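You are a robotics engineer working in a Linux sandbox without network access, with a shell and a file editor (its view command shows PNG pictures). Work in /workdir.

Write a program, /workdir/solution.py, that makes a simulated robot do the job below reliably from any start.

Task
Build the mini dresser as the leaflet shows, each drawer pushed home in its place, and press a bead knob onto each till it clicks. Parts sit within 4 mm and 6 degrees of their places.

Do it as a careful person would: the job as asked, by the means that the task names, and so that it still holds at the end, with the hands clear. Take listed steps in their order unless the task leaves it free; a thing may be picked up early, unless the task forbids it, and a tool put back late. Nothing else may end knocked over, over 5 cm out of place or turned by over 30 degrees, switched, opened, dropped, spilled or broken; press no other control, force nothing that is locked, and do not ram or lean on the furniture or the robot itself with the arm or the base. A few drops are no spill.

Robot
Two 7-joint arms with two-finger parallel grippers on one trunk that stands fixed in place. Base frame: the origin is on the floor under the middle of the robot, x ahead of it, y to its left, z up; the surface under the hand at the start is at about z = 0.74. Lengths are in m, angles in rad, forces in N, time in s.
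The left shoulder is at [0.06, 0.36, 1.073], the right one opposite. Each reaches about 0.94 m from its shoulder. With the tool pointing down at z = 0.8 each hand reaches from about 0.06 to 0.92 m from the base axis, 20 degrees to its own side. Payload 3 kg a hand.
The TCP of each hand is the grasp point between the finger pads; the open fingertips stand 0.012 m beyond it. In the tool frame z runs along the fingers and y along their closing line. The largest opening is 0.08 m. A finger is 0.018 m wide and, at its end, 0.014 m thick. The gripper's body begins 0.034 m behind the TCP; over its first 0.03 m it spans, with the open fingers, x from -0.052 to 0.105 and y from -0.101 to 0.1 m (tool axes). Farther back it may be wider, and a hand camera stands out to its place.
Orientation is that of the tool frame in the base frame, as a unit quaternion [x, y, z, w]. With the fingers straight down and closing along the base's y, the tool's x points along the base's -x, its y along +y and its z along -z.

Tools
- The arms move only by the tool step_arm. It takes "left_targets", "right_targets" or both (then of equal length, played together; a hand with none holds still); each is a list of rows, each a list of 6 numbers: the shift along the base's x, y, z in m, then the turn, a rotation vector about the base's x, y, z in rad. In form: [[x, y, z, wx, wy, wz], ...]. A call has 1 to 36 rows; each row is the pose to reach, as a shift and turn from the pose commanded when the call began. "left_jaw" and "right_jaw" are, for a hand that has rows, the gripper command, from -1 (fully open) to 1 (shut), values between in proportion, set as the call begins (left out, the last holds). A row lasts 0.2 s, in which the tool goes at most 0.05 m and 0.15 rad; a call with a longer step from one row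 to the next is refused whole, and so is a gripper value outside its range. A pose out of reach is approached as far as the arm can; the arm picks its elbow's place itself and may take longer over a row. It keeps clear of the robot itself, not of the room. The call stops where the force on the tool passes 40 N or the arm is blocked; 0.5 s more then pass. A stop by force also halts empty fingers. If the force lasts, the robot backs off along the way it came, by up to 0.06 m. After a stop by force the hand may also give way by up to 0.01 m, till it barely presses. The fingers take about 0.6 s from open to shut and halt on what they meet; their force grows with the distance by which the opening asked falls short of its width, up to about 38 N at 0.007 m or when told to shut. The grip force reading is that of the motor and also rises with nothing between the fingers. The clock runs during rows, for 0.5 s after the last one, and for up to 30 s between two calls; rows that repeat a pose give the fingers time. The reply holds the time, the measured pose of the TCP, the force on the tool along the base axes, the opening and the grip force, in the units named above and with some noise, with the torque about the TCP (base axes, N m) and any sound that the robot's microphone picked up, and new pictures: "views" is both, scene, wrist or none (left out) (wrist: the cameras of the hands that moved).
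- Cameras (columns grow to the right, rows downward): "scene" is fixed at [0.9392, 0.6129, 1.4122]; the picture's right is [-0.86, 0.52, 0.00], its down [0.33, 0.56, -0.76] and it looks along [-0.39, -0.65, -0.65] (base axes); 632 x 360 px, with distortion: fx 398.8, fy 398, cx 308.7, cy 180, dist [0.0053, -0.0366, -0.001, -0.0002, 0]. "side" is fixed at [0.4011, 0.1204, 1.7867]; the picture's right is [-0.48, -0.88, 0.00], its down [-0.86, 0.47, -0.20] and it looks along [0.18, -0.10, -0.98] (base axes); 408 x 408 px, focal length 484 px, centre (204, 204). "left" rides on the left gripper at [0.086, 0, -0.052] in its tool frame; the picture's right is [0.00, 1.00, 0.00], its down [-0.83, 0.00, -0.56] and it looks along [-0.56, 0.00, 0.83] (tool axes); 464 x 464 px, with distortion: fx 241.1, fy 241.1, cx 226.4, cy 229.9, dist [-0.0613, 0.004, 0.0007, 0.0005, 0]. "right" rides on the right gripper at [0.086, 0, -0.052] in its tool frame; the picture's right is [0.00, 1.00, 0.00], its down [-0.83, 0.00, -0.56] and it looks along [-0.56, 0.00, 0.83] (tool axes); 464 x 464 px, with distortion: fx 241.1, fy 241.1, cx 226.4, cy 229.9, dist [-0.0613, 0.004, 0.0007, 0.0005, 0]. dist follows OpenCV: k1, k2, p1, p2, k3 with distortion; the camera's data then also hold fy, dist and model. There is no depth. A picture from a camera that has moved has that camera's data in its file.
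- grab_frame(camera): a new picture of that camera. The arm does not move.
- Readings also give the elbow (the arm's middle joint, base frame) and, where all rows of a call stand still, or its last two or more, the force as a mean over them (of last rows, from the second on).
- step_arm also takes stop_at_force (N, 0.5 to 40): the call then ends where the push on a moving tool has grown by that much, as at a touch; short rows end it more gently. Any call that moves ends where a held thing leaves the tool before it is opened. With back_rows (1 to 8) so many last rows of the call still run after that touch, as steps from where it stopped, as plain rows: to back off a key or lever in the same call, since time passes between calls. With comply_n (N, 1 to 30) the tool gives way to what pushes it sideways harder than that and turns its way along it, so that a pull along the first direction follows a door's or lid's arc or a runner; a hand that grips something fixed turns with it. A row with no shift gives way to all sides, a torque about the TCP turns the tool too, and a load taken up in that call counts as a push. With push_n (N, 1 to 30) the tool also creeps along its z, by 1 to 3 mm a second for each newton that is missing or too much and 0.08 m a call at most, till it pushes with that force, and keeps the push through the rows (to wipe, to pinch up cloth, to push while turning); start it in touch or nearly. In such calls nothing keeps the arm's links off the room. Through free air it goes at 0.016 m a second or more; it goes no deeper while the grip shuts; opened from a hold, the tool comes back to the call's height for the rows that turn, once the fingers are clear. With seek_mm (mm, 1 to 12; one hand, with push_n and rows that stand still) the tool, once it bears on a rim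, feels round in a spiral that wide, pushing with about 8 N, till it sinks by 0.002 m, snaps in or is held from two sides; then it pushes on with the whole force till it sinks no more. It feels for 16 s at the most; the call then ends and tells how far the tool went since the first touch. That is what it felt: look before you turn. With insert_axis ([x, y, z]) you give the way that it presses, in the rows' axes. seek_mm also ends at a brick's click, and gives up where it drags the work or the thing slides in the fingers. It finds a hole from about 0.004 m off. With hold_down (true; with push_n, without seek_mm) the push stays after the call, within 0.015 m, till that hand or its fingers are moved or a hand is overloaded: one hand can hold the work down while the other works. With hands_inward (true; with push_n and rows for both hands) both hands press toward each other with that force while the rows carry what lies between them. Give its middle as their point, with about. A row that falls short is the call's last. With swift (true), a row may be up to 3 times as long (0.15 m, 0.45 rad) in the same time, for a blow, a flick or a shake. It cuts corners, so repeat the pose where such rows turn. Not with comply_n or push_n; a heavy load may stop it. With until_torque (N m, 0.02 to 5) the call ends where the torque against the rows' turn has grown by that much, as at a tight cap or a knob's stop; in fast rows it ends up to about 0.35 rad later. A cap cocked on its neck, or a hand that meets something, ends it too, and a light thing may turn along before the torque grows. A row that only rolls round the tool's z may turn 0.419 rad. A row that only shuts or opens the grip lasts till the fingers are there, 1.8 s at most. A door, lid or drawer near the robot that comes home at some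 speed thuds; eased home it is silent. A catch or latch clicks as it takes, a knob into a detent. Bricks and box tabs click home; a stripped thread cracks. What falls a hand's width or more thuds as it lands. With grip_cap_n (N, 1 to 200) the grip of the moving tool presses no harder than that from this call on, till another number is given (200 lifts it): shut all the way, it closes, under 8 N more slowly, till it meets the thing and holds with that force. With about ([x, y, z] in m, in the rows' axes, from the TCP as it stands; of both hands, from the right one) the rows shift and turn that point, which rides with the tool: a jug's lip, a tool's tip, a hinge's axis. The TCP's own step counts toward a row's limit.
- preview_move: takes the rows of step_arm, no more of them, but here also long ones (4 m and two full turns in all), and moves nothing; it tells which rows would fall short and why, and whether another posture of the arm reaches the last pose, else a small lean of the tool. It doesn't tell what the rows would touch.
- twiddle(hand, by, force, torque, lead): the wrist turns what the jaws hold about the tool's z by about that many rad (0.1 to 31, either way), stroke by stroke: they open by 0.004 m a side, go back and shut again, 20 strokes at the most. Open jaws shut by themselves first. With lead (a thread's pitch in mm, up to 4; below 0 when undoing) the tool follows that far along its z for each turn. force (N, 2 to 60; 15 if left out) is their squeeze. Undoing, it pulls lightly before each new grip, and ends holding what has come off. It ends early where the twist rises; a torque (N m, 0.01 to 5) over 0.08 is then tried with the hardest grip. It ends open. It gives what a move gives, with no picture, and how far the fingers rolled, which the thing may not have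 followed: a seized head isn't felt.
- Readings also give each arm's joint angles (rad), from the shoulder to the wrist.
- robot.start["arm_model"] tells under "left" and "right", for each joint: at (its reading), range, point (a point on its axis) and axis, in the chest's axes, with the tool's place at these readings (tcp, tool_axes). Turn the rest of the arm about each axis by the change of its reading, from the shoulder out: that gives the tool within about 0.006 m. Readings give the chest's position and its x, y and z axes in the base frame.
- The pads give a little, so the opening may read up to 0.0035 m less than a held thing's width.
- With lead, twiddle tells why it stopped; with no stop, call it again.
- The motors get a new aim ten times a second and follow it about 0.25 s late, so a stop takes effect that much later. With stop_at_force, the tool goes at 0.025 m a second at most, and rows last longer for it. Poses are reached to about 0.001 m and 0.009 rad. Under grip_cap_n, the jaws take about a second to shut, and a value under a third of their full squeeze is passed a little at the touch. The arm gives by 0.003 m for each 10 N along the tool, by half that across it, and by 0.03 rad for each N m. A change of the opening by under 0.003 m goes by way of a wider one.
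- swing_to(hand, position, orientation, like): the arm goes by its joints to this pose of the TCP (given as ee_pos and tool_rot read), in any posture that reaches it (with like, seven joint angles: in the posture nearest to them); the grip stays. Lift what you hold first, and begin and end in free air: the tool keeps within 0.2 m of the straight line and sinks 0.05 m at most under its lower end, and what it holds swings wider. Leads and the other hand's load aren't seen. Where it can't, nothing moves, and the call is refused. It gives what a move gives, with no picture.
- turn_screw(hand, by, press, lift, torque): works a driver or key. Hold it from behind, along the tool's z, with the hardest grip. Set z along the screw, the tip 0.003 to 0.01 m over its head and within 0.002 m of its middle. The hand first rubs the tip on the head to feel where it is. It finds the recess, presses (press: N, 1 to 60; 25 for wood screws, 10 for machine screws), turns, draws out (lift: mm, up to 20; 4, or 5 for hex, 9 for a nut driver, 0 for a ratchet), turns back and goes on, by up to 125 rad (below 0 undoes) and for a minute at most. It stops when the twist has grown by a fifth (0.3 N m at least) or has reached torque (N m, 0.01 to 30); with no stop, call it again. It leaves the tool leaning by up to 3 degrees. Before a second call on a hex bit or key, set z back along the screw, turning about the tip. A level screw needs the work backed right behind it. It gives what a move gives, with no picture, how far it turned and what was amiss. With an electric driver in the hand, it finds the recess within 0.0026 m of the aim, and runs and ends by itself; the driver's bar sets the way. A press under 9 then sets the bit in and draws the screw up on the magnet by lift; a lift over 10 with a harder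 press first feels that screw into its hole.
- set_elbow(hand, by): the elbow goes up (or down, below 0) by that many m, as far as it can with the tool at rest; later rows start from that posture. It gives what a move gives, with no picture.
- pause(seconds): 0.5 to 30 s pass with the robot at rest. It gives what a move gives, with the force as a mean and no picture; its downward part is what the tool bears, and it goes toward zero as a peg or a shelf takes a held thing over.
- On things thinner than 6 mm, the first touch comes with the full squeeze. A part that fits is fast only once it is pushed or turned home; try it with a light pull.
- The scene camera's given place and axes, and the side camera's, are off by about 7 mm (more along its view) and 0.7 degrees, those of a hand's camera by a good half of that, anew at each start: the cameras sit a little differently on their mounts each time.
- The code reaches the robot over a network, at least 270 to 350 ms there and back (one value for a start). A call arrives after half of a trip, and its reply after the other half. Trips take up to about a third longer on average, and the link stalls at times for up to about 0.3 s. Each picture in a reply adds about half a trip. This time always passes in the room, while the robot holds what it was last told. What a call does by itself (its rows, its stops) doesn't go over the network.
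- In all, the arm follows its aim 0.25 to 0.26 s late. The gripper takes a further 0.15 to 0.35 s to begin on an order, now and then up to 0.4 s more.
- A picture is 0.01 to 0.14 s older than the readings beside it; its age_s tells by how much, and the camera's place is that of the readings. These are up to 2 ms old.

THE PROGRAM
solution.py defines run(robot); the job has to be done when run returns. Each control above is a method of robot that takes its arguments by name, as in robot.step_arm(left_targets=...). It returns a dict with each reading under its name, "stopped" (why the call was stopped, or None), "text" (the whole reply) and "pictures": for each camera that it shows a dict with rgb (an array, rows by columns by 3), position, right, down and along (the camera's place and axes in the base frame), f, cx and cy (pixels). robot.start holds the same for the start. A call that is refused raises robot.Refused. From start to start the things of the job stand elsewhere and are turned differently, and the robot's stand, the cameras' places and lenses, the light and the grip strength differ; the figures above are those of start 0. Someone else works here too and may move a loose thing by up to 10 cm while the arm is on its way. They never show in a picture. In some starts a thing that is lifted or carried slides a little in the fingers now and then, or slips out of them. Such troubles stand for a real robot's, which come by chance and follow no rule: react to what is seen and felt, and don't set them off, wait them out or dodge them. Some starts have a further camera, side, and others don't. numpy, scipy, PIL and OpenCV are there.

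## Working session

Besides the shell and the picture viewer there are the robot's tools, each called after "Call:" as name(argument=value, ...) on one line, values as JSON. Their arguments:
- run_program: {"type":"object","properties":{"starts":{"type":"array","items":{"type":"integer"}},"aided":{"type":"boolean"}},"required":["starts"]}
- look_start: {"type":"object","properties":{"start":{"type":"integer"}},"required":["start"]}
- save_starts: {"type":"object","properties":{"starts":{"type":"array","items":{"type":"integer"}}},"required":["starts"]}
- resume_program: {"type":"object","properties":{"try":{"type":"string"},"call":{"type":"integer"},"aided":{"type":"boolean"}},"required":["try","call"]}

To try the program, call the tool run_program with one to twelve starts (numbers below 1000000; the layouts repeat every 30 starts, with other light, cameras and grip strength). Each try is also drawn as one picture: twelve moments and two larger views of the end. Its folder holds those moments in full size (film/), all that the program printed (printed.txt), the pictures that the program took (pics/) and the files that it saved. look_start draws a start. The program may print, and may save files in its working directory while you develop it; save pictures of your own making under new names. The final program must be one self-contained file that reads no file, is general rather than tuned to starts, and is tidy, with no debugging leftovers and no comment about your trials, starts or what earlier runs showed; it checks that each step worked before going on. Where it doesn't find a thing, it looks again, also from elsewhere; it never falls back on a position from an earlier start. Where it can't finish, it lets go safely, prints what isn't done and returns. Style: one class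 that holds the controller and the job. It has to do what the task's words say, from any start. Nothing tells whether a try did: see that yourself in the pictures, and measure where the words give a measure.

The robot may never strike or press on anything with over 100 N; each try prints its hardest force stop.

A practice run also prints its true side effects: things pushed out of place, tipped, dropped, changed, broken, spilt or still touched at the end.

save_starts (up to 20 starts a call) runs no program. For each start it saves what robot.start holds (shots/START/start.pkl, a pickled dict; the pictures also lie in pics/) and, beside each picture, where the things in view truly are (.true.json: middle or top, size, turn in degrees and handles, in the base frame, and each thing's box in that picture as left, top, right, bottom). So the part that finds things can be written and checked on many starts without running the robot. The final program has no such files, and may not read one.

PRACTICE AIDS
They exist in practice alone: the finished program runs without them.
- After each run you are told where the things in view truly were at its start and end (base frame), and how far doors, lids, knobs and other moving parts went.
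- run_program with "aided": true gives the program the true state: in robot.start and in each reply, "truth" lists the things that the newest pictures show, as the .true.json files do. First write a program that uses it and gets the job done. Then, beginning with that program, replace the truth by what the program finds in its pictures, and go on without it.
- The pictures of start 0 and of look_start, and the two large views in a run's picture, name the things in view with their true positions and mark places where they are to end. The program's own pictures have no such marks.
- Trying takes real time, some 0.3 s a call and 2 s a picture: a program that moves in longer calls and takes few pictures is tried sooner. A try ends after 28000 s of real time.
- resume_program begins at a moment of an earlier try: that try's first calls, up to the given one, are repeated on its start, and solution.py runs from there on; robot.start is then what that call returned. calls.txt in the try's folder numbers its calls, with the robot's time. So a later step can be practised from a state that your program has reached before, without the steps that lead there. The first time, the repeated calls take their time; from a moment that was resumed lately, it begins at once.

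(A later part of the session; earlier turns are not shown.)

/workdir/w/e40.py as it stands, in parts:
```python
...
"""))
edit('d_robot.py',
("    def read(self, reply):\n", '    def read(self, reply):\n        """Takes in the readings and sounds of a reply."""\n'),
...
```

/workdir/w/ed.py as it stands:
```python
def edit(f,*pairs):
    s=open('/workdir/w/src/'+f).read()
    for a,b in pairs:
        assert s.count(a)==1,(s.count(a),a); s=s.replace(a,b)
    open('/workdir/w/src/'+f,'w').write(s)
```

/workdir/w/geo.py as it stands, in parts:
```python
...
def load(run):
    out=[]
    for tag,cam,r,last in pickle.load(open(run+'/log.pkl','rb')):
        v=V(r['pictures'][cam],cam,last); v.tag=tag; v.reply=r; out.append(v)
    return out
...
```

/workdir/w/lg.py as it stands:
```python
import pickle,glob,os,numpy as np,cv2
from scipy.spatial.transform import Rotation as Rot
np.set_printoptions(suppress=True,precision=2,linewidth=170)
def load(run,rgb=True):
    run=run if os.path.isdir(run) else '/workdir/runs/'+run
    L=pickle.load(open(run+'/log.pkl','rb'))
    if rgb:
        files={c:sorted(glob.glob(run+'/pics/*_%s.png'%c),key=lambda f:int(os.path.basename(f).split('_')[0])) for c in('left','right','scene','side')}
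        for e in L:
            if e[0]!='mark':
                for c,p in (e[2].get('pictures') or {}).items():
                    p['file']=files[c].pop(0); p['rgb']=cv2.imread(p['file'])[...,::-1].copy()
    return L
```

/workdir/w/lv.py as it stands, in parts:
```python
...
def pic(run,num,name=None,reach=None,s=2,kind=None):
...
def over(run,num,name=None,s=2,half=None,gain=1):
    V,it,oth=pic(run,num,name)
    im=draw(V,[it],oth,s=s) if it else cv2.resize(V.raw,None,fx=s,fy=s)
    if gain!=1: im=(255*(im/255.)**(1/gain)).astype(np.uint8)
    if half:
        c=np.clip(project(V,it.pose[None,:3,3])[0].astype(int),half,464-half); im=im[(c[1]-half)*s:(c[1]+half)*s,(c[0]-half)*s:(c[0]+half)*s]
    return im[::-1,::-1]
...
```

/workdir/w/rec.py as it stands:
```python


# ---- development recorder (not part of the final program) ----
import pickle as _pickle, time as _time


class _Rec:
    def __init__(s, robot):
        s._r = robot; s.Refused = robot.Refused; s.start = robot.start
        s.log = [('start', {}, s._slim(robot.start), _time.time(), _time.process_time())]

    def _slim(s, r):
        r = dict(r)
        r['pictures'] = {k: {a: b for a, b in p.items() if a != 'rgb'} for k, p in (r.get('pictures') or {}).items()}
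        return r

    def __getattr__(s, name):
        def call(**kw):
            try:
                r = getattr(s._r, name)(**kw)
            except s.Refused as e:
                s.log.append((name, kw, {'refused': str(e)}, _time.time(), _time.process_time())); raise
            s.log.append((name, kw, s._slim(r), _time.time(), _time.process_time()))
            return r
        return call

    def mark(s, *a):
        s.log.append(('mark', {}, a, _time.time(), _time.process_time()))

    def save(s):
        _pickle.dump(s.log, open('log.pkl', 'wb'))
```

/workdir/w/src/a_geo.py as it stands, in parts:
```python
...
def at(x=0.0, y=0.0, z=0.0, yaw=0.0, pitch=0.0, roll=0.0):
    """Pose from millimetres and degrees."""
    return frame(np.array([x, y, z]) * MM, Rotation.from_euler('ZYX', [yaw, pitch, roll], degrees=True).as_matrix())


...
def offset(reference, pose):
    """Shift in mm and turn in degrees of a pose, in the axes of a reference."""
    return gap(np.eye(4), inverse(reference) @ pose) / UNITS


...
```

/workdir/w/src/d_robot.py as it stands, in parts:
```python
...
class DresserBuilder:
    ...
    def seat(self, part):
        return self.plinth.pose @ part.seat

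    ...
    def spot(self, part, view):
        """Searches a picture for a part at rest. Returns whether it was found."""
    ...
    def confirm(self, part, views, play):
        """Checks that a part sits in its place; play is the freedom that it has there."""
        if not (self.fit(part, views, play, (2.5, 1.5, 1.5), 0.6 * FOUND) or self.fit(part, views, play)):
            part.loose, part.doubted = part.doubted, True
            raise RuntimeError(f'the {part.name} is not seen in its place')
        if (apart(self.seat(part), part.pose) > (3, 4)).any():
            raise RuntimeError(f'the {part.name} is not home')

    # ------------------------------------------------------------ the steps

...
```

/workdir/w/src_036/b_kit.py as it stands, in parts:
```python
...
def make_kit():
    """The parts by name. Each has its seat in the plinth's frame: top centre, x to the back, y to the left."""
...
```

```bash
cd /workdir/w; cat > t35.py <<'EOF'
# distribution of confirm offsets
import sys
from vt import *
np.set_printoptions(suppress=True,precision=1,linewidth=200)
K=make_kit(); res={}
for r in sorted(sum([glob.glob('/workdir/runs/'+g) for g in sys.argv[1:]],[])):
    try: L=load(r,False)
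    except Exception: continue
    step=None; last=None; P=None
    def flush():
        if last is not None: res.setdefault(step.split()[-1],[]).append(last)
    for e in L:
        if e[0]!='mark': continue
        a=e[2]
        if a[0]=='step': flush(); step=a[1]; last=None
        if a[0] in('cal','fit') and a[1]=='plinth' and a[4]>0.3: P=a[3]
        if a[0]=='fit' and a[1]==step:
            o=offset(P@K[step].seat,a[3]); last=(o,a[4],r[-12:],step,a[5]) if abs(o[:3]).max()<8 else None
    flush()
for k,v in res.items():
    O=np.array([x[0] for x in v]); d=np.linalg.norm(O[:,:3],axis=1); t=np.linalg.norm(O[:,3:],axis=1)
    print(k,len(v),'mean',O.mean(0),'sd',O.std(0),'d',np.percentile(d,[50,90,97,100]),'ang',np.percentile(t,[50,97,100]))
    for i in np.argsort(-d)[:4]: print('    ',v[i][0],'%.2f'%v[i][1],*v[i][2:])
EOF
python t35.py '034*' '038*' '039*' '027*'; python - <<'EOF'
from lv import *
ims=[over('039_start246',n,'left shelf',s=4,half=h,gain=1.5) for n,h in ((43,100),(44,100))]
cv2.imwrite('a.png',np.hstack(ims)[...,::-1])
EOF
```

```text
panel 176 mean [ 0.2 -0.  -0.  -0.1 -0.2 -0. ] sd [0.4 0.3 0.4 0.2 0.4 0.2] d [0.6 1.1 1.3 1.6] ang [0.3 1.  2.2]
     [ 1.3 -0.9  0.3  2.2  0.1  0.1] 0.37 039_start250 back panel [20, 21]
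     [ 1.4  0.6  0.  -0.2 -0.8 -0.1] 0.54 34_start1103 left panel [35, 36]
     [ 0.8 -0.2  1.2 -0.1 -0.6 -0.2] 0.69 027_start224 middle panel [30, 31]
     [ 1.2  0.8  0.2  0.  -0.8 -0.1] 0.62 039_start251 left panel [34, 35]
shelf 88 mean [ 0.2  0.   0.1  0.  -0.1 -0. ] sd [1.  0.3 0.1 0.  0.1 0.1] d [0.8 1.7 2.6 3.7] ang [0.2 0.4 0.4]
     [ 3.7 -0.  -0.1  0.  -0.1 -0.2] 0.76 039_start246 left shelf [43, 44]
     [ 2.7 -0.3 -0.1  0.  -0.1 -0.1] 0.74 039_start246 left shelf [45, 46]
     [ 2.6  0.2 -0.2  0.  -0.2  0.1] 0.79 038_start241 right shelf [42, 43]
     [ 2.6 -0.1  0.1  0.   0.1  0. ] 0.73 034_start224 right shelf [38, 39]
top 43 mean [-0.  -0.1 -0.5 -0.2  0.1 -0. ] sd [0.5 0.5 0.2 0.1 0.2 0.2] d [0.8 1.2 1.4 1.8] ang [0.3 0.7 0.8]
     [ 1.3  1.2 -0.1 -0.2  0.  -0.1] 0.75 034_start224 top [49, 50]
     [-0.8 -1.1 -0.4 -0.3  0.   0.1] 0.79 038_start243 top [51, 52]
     [-1.1 -0.8 -0.3 -0.2  0.1 -0.3] 0.77 039_start251 top [50, 51]
     [ 1.   0.7 -0.5 -0.3  0.   0.3] 0.79 027_start232 top [54, 55]
drawer 168 mean [-0.4 -0.1 -0.1  0.  -0.2  0. ] sd [0.6 0.7 0.2 0.1 0.5 0.4] d [0.8 1.6 1.8 2. ] ang [0.5 1.3 2. ]
     [-1.3  1.6  0.3  0.  -0.2  0.2] 0.78 039_start254 orange drawer [79]
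     [-1.8 -0.9 -0.3  0.1 -0.4 -0.3] 0.92 027_start228 teal drawer [63]
     [ 0.1 -1.9 -0.2  0.2 -0.5 -0.1] 0.76 039_start257 teal drawer [65]
     [-1.8  0.5  0.3 -0.3  1.9  0.2] 0.61 027_start233 pink drawer [60]
knob 168 mean [ 0.4  0.1  0.  -0.   0.1  0.1] sd [0.4 0.6 0.1 0.  0.1 0.4] d [0.6 1.3 1.5 2.6] ang [0.3 0.8 1.2]
     [ 1.8  1.9  0.1  0.  -0.1 -0.1] 0.51 039_start255 orange knob [82]
     [ 0.8 -2.4  0.1  0.   0.3 -0. ] 0.40 039_start257 blue knob [89]
     [ 1.4  2.2  0.1 -0.  -0.1 -0.3] 0.57 027_start233 orange knob [86]
     [ 1.3  2.   0.   0.  -0.2 -0.4] 0.58 039_start251 orange knob [82]
```

View /workdir/w/a.png

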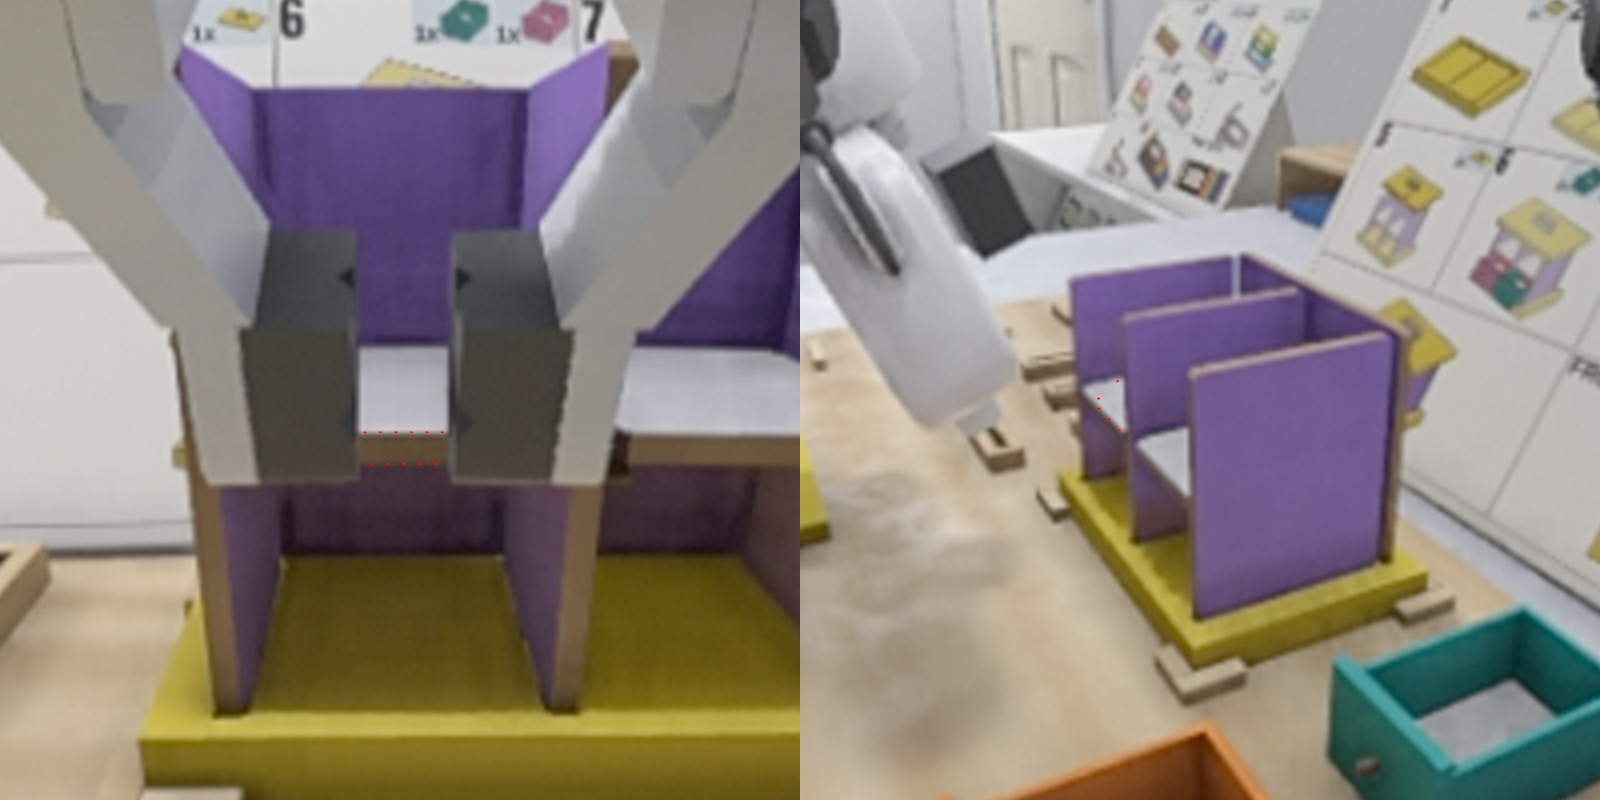

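```bash
cd /workdir/w; cat > e41.py <<'EOF'
from ed import edit
edit('d_robot.py',
("""            raise RuntimeError(f'the {part.name} is not seen in its place')
""","""            raise RuntimeError(f'the {part.name} is not seen in its place')
        if part.paint == 'white':
            # The back panel keeps a shelf from going in too far.
            part.pose = part.pose @ at(min(offset(part.pose, self.seat(part))[0] + 1, 0))
"""))
EOF
python e41.py; cat > t36.py <<'EOF'
import sys
from vt import *
from collections import Counter
np.set_printoptions(suppress=True,precision=2,linewidth=200)
U=[];H=[];C={};S=Counter()
for r in sorted(sum([glob.glob('/workdir/runs/'+g) for g in sys.argv[1:]],[])):
    try: L=load(r,False)
    except Exception: continue
    c=Counter()
    for e in L:
        if e[0]!='mark': continue
        a=e[2]
        if a[0]=='under': U.append(min(a[1:])/max(a[1:]))
        if a[0]=='hole': H.append((a[2],abs(a[3]),r[-3:],a[1]))
        if a[0] in('lower','enter','home','peg'): c[a[0],a[1]]+=1
        if a[0]=='setback': S[a[2].replace(a[1],a[1].split()[-1])]+=1
    for (k,n),v in c.items(): C.setdefault((k,n.split()[-1]),Counter())[v]+=1
print('under',np.sort(U)[-8:])
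h=np.array([x[0] for x in H]); print('hole',len(h),np.sort(h[h<0.6])[-8:],np.sort(h[h>=0.6])[:8])
for k,v in C.items(): print(k,sorted(v.items()))
for k,v in S.most_common(): print(v,k)
EOF
python t36.py '034*' '038*' '039*'; python lv.py 039_start250 'right shelf' | grep -v creep | cut -c1-150 | grep -v 'fit right shelf 0.[0-2]' | head -40
```

```text
under [0.5  0.51 0.54 0.54 0.56 0.56 0.57 0.59]
hole 132 [] [0.69 0.73 0.73 0.74 0.76 0.76 0.76 0.76]
('lower', 'panel') [(1, 65), (2, 51), (3, 7), (4, 3), (5, 2)]
('enter', 'shelf') [(1, 64)]
('lower', 'top') [(1, 24), (2, 5), (3, 1), (4, 1), (5, 1)]
('enter', 'drawer') [(1, 125), (2, 2), (3, 1)]
('home', 'drawer') [(1, 127), (3, 1)]
('peg', 'knob') [(1, 123), (3, 2), (5, 1), (7, 1), (13, 1)]
6 the shelf slipped out of the fingers
3 the drawer is not seen in the fingers
2 the drawer has slid in the fingers
2 the top slipped out of the fingers
1 the right arm was stopped
1 the drawer lay where it could not be gripped
1 the shelf is not home
1 the shelf is not seen in the fingers
1 the shelf had to be laid down for a better grip
1 the fingers did not close on the drawer
#140 step right shelf 0
   fit plinth 0.13 v[40] seat [0.0 0.0 0.0 0.0 0.0 0.0] 
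   setback right shelf the right shelf is not seen in the fingers
   hung 66.78 [0.8 0.3 0.0] [-165.0 250.0 -18.0 0.0 0.0 0.0]
   laid [-43.9 -0.8 26.1 0.1 -179.2 -0.0] [0.4 -0.4 -0.4]
#162 step right shelf 1
   unwind left [1.1 -0.5 -1.0 2.5 -0.5 1.0 0.5]
   unwound left [0.1 -0.3 0.1 2.4 0.0 1.0 0.2]
   spot right shelf 0.81 v[42] at [-173.1 250.0 -14.1 1.3 -0.2 179.3] 
   setback right shelf the right shelf had to be laid down for a better grip
#183 step right shelf 2
  #194 387s l r35 [-138.2 337.1 53.8 -90.8 -0.3 0.3] F [-1.2 0.2 0.5] w0.1 stopped in row 24 (left hand): the held thing left the tool q [0.09, 0.13, 
   setback right shelf the right shelf slipped out of the fingers
#195 step right shelf 3
   spot right shelf 0.88 v[45] at [-138.7 304.4 -9.0 4.0 -7.4 77.4] 
  #210 423s l r24 [-108.4 334.6 15.1 -180.4 -9.4 0.6] F [-0.5 -0.8 -0.6] w0.4 stopped in row 21 (left hand): the held thing left the tool q [-0.01, 0.
   setback right shelf the right shelf slipped out of the fingers
#211 step right shelf 4
   spot right shelf 0.80 v[47] at [-108.2 335.9 -5.0 0.9 -0.5 179.6] 
   slid right shelf [0.2 0.2 -0.3 0.5 0.1 0.2]
   sway right shelf [0.6 -0.3]
   enter right shelf [-21.9 1.8 2.6 -0.0 -0.2 0.1] [-0.5 0.0 -0.7]
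```

```bash
cd /workdir/w; python t36.py '01*' '02*' '03*' | head -2; cat > t37.py <<'EOF'
import sys
from vt import *
from collections import Counter
for r in sorted(sum([glob.glob('/workdir/runs/'+g) for g in sys.argv[1:]],[])):
    try: L=load(r,False)
    except Exception: continue
    c=Counter((e[2][0],e[2][1]) for e in L if e[0]=='mark' and e[2][0] in('lower','enter','home','peg'))
    o=[(k,v) for k,v in c.items() if v>3]
    if o: print(r[-12:],o)
EOF
python t37.py '034*' '038*' '039*'
```

```text
under [0.57 0.58 0.59 0.6  0.6  0.6  0.6  0.65]
hole 493 [0.2  0.28 0.45] [0.65 0.69 0.72 0.72 0.73 0.73 0.73 0.73]
34_start1008 [(('peg', 'pink knob'), 7)]
34_start1102 [(('lower', 'middle panel'), 4)]
34_start1118 [(('lower', 'left panel'), 4)]
038_start239 [(('lower', 'left panel'), 5)]
038_start240 [(('lower', 'top'), 4)]
038_start241 [(('lower', 'middle panel'), 4)]
038_start242 [(('peg', 'pink knob'), 13)]
039_start248 [(('lower', 'left panel'), 5)]
039_start250 [(('peg', 'teal knob'), 5)]
039_start254 [(('lower', 'top'), 5)]
```

```bash
cd /workdir/w; python lv.py 038_start242 'pink knob' -f | grep -v creep | cut -c1-130 | head -44; python lv.py 034_start1008 'pink knob' -f | grep -v creep | cut -c1-130 | head -24
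```

```text
#449 step pink knob 0
   fit pink knob 0.67 v[71] at [-153.6 -335.4 -9.9 0.0 0.0 -0.5] 
   hole pink knob 1.00 -0.56
   fit pink knob 0.66 v[72] seat [-106.3 -30.3 -30.9 0.0 0.0 -0.8] 
   fit plinth 0.56 v[73] seat [0.0 0.0 0.0 0.0 0.0 0.0] 
   fit pink drawer 0.52 v[73] seat [0.3 -0.8 -0.0 -0.1 -0.5 -0.3] 
   fit pink knob 0.63 v[73] seat [-76.5 0.3 0.2 0.0 1.1 0.0] 
   slid pink knob [-0.3 0.1 -0.1 -0.0 1.1 0.0]
   peg pink knob [-6.4 -0.7 0.1 0.1 0.1 0.0] [0.0 0.0] [-3.2 0.7 0.1] False
   peg pink knob [-6.4 -0.7 -0.2 0.1 0.1 0.2] [0.0 0.0] [-3.8 -0.5 0.1] False
   peg pink knob [-6.1 0.5 0.2 0.1 0.1 0.0] [0.8 0.0] [-3.9 -0.6 0.3] False
   peg pink knob [-5.7 -1.8 0.8 0.1 0.1 0.2] [-0.8 0.0] [-5.9 -0.5 1.1] False
   peg pink knob [-6.0 -0.7 -0.7 0.1 0.2 0.0] [0.0 -0.8] [-6.1 0.3 0.6] False
   fit plinth 0.65 v[74] seat [0.0 0.0 0.0 0.0 0.0 0.0] 
   fit pink drawer 0.55 v[74] seat [0.2 -0.9 -0.0 -0.1 -0.5 -0.2] 
   fit pink knob 0.64 v[74] seat [-75.3 -0.3 -0.8 -0.2 0.6 -0.2] 
   slid pink knob [-0.4 0.0 -0.3 -0.0 1.8 -0.0]
   peg pink knob [-6.4 -0.9 0.9 -0.3 0.2 -0.2] [0.0 0.8] [-3.4 0.5 0.2] False
   peg pink knob [-6.3 -0.3 -0.1 -0.3 0.1 -0.2] [0.8 -0.8] [-3.9 -0.2 0.4] False
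   peg pink knob [-6.4 -1.9 -0.9 0.2 0.4 -0.3] [-0.8 -0.8] [-5.3 -1.7 0.6] False
   peg pink knob [-6.1 -0.4 0.6 0.1 0.3 -0.1] [0.8 0.8] [-2.5 -1.3 0.8] False
   peg pink knob [-6.2 -1.8 0.8 -0.2 -0.1 0.1] [-0.8 0.8] [-3.2 -1.8 0.4] False
   fit plinth 0.60 v[75] seat [0.0 0.0 0.0 0.0 0.0 0.0] 
   fit pink drawer 0.56 v[75] seat [0.2 -0.8 0.0 -0.1 -0.5 -0.2] 
   fit pink knob 0.64 v[75] seat [-76.5 0.3 0.2 -0.2 0.3 0.1] 
   slid pink knob [-0.4 0.1 -0.4 -0.0 2.1 -0.0]
   peg pink knob [-7.4 -1.1 -1.3 0.2 -0.1 0.0] [0.0 -1.6] [-3.8 1.0 -0.6] False
   peg pink knob [-7.3 -0.5 1.1 0.2 -0.1 0.0] [0.0 1.6] [-2.8 -1.2 -0.1] False
  #603 978s l r2 [-60.5 31.2 29.3 -179.9 42.2 0.2] F [-2.0 -0.3 0.2] w16.0 heard: snap 
   peg pink knob [-0.5 1.0 -0.2 0.2 -0.1 0.0] [0.0 0.0] [-2.0 -0.3 0.2] True
   fit plinth 0.69 v[76] seat [0.0 0.0 0.0 0.0 0.0 0.0] 
   fit pink knob 0.53 v[76] seat [0.5 0.1 -0.0 0.0 0.2 0.2] 
#433 step pink knob 0
   fit pink knob 0.59 v[70] at [-153.1 -335.2 -9.8 0.0 0.0 -0.6] 
   hole pink knob 0.94 -0.62
   fit pink knob 0.69 v[71] seat [-108.7 -30.4 -30.9 0.0 0.0 -0.7] 
   fit plinth 0.63 v[72] seat [0.0 0.0 0.0 0.0 0.0 0.0] 
   fit pink drawer 0.56 v[72] seat [-0.5 -0.4 -0.0 -0.0 -0.4 0.6] 
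   fit pink knob 0.63 v[72] seat [-75.3 0.1 -0.0 -0.1 0.3 0.1] 
   slid pink knob [0.2 0.3 -0.2 -0.0 0.3 0.1]
   peg pink knob [-6.0 -0.2 0.5 -0.2 0.0 0.1] [0.0 0.0] [-2.9 0.1 0.2] False
   peg pink knob [-6.2 -1.3 0.3 -0.2 0.0 0.1] [0.0 0.0] [-4.1 0.4 0.1] False
   peg pink knob [-5.8 0.0 0.5 0.1 -0.1 0.2] [0.8 0.0] [-3.1 0.5 -0.5] False
   peg pink knob [-6.0 -1.8 0.1 0.0 -0.1 0.1] [-0.8 0.0] [-2.8 -0.3 -1.0] False
   peg pink knob [-6.0 -0.8 -1.2 0.1 -0.2 0.2] [0.0 -0.8] [-4.0 -0.9 -0.3] False
   fit plinth 0.69 v[73] seat [0.0 0.0 0.0 0.0 0.0 0.0] 
   fit pink drawer 0.45 v[73] seat [0.1 -0.3 -0.0 -0.0 -0.4 0.2] 
   fit pink knob 0.66 v[73] seat [-75.6 -0.2 0.4 -0.1 0.5 0.5] 
   slid pink knob [0.2 0.3 -0.3 0.0 0.3 0.2]
   peg pink knob [-6.1 -0.5 0.9 -0.0 0.1 -0.1] [0.0 0.8] [-4.2 0.4 0.7] False
  #537 936s l r2 [-60.5 30.5 30.5 -180.4 40.1 -0.3] F [-2.0 0.4 -1.0] w15.8 heard: snap 
   peg pink knob [1.0 0.2 -0.9 -0.0 0.2 -0.1] [0.0 0.0] [-2.0 0.4 -1.0] True
   fit plinth 0.63 v[74] seat [0.0 0.0 0.0 0.0 0.0 0.0] 
   fit pink knob 0.52 v[74] seat [0.6 0.8 -0.0 0.0 0.2 0.3] 
```

```bash
cd /workdir/w; python build.py; nproc; cat > t38.py <<'EOF'
# fuzz: search every kind of part in arbitrary pictures, look for exceptions and false finds
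import sys,random,traceback,warnings,time
from lv import *
warnings.simplefilter('error')
random.seed(int(sys.argv[1])); t0=time.time(); n=0
runs=[os.path.basename(r) for r in glob.glob('/workdir/runs/03[89]*')]
while time.time()-t0<400:
    r=random.choice(runs); num=random.randint(1,80)
    V,it,oth=pic(r,num)
    for name in('plinth','top','back panel','left panel','left shelf','teal drawer','orange drawer','pink knob'):
        p=make_kit()[name]; p.handled=True; n+=1
        try: spot(p,V,oth if random.random()<.5 else [],0.748)
        except Exception: print(r,num,name,traceback.format_exc()[-400:])
print('done',n)
EOF
for i in 1 2 3; do OMP_NUM_THREADS=1 python t38.py $i > f_$i.txt 2>&1 & done; wait; tail -n 12 f_1.txt f_2.txt f_3.txt | cut -c1-200
```

```text
1553 lines
2
==> f_1.txt <==
ResourceWarning: unclosed file <_io.BufferedReader name='/workdir/runs/038_start238/log.pkl'>
Exception ignored in: <_io.FileIO name='/workdir/runs/038_start234/log.pkl' mode='rb' closefd=True>
Traceback (most recent call last):
  File "/workdir/w/lg.py", line 6, in load
    L=pickle.load(open(run+'/log.pkl','rb'))
ResourceWarning: unclosed file <_io.BufferedReader name='/workdir/runs/038_start234/log.pkl'>
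Exception ignored in: <_io.FileIO name='/workdir/runs/039_start256/log.pkl' mode='rb' closefd=True>
Traceback (most recent call last):
  File "/workdir/w/lg.py", line 6, in load
    L=pickle.load(open(run+'/log.pkl','rb'))
ResourceWarning: unclosed file <_io.BufferedReader name='/workdir/runs/039_start256/log.pkl'>
done 1016

==> f_2.txt <==
ResourceWarning: unclosed file <_io.BufferedReader name='/workdir/runs/038_start239/log.pkl'>
Exception ignored in: <_io.FileIO name='/workdir/runs/038_start234/log.pkl' mode='rb' closefd=True>
Traceback (most recent call last):
  File "/workdir/w/lg.py", line 6, in load
    L=pickle.load(open(run+'/log.pkl','rb'))
ResourceWarning: unclosed file <_io.BufferedReader name='/workdir/runs/038_start234/log.pkl'>
Exception ignored in: <_io.FileIO name='/workdir/runs/039_start252/log.pkl' mode='rb' closefd=True>
Traceback (most recent call last):
  File "/workdir/w/lg.py", line 6, in load
    L=pickle.load(open(run+'/log.pkl','rb'))
ResourceWarning: unclosed file <_io.BufferedReader name='/workdir/runs/039_start252/log.pkl'>
done 1040

==> f_3.txt <==
ResourceWarning: unclosed file <_io.BufferedReader name='/workdir/runs/038_start242/log.pkl'>
Exception ignored in: <_io.FileIO name='/workdir/runs/039_start254/log.pkl' mode='rb' closefd=True>
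Traceback (most recent call last):
  File "/workdir/w/lg.py", line 6, in load
    L=pickle.load(open(run+'/log.pkl','rb'))
ResourceWarning: unclosed file <_io.BufferedReader name='/workdir/runs/039_start254/log.pkl'>
Exception ignored in: <_io.FileIO name='/workdir/runs/038_start245/log.pkl' mode='rb' closefd=True>
Traceback (most recent call last):
  File "/workdir/w/lg.py", line 6, in load
    L=pickle.load(open(run+'/log.pkl','rb'))
ResourceWarning: unclosed file <_io.BufferedReader name='/workdir/runs/038_start245/log.pkl'>
done 960
```

```bash
cd /workdir/w; grep -c '^03' f_1.txt f_2.txt f_3.txt; cp -r src src_040; python build.py final; cd ..; awk 'length>120' solution.py | wc -l; grep -n -i -E 'DBG|mark\(|note\(|truth|open\(.*pkl|start [0-9]|trial|debug|print\(' solution.py; python -m pyflakes solution.py 2>&1 | head; tail -32 solution.py; cp solution.py w/sol_final_040.py
```

```text
f_1.txt:0
f_2.txt:0
f_3.txt:0
1485 lines
0
510:    trial, found = copy(item), [(0.0, None)]
514:        trial.pose = pose
515:        return overlap(trial, view, others)
523:                    support = refine(trial, [view], others, (8, 8, 1, 0, 0, 15), (10, 5, 2.5, 1.5))
525:                        support = refine(trial, [view], others, PROPPED, (8, 5, 2.5, 1.5, 1.5))
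526:                    found.append((support * rated(trial.pose), trial.pose))
529:                score = refine(trial, [view], others, PROPPED, (8, 5, 2.5, 1.5, 1.5)) * rated(trial.pose)
531:                    found.append((score - 0.05, trial.pose))
1424:                print(f'{part.name}: {setback}')
1475:            print(setback)
1481:        print('Not done: ' + ', '.join(missing) if missing else 'The dresser is built.')
python3.13: No module named pyflakes
        for step, kind in (self.stand_panel, 'panel'), (self.slide_shelf, 'shelf'), (self.fit_top, 'top'):
            for part in self.parts(kind):
                if not self.add(step, part):
                    return
        self.stand_by()
        with suppress(RuntimeError):
            self.search(self.right, self.parts('drawer') + self.parts('knob'),
                        [viewpoint(self.site(*point), distance, 0, -12) for point, distance in (
                            ((-55, -240, 0), 260), ((-40, -335, -10), 190), ((-110, -335, -10), 190))])
        for part in 2 * self.parts('drawer'):
            self.make_way(part)
            self.add(self.insert_drawer, part)
        for part, drawer in 2 * list(zip(self.parts('knob'), self.parts('drawer'))):
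            if drawer.name in self.built:
                self.add(self.press_knob, part)

    def run(self):
        """Does the job, takes the hands clear and tells what is not done."""
        try:
            self.assemble()
        except (RuntimeError, self.robot.Refused) as setback:
            print(setback)
        for hand in self.hands if self.plinth.pose is not None else ():
            with suppress(RuntimeError, self.robot.Refused):
                turn = coordinates(hand.aim, -70 * hand.side)[3:]
                self.travel(hand, self.plinth.pose @ tool(self.suited(-40, -110), 280 * hand.side, 190, *turn))
        missing = [name for name in list(self.kit)[1:] if name not in self.built]
        print('Not done: ' + ', '.join(missing) if missing else 'The dresser is built.')


def run(robot):
    DresserBuilder(robot).run()
```

```bash
cd /workdir/w; sed -i 's/\btrial\b/probe/g' src/c_fit.py; grep -c probe src/*.py; python build.py final; cp ../solution.py sol_final_040.py; rm -rf src_040; cp -r src src_040; md5sum ../solution.py
```

```text
src/a_geo.py:0
src/b_kit.py:0
src/c_fit.py:8
src/d_robot.py:0
src/t_models.py:0
1485 lines
715a32c13955a60edc66dfc34afdded6  ../solution.py
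```

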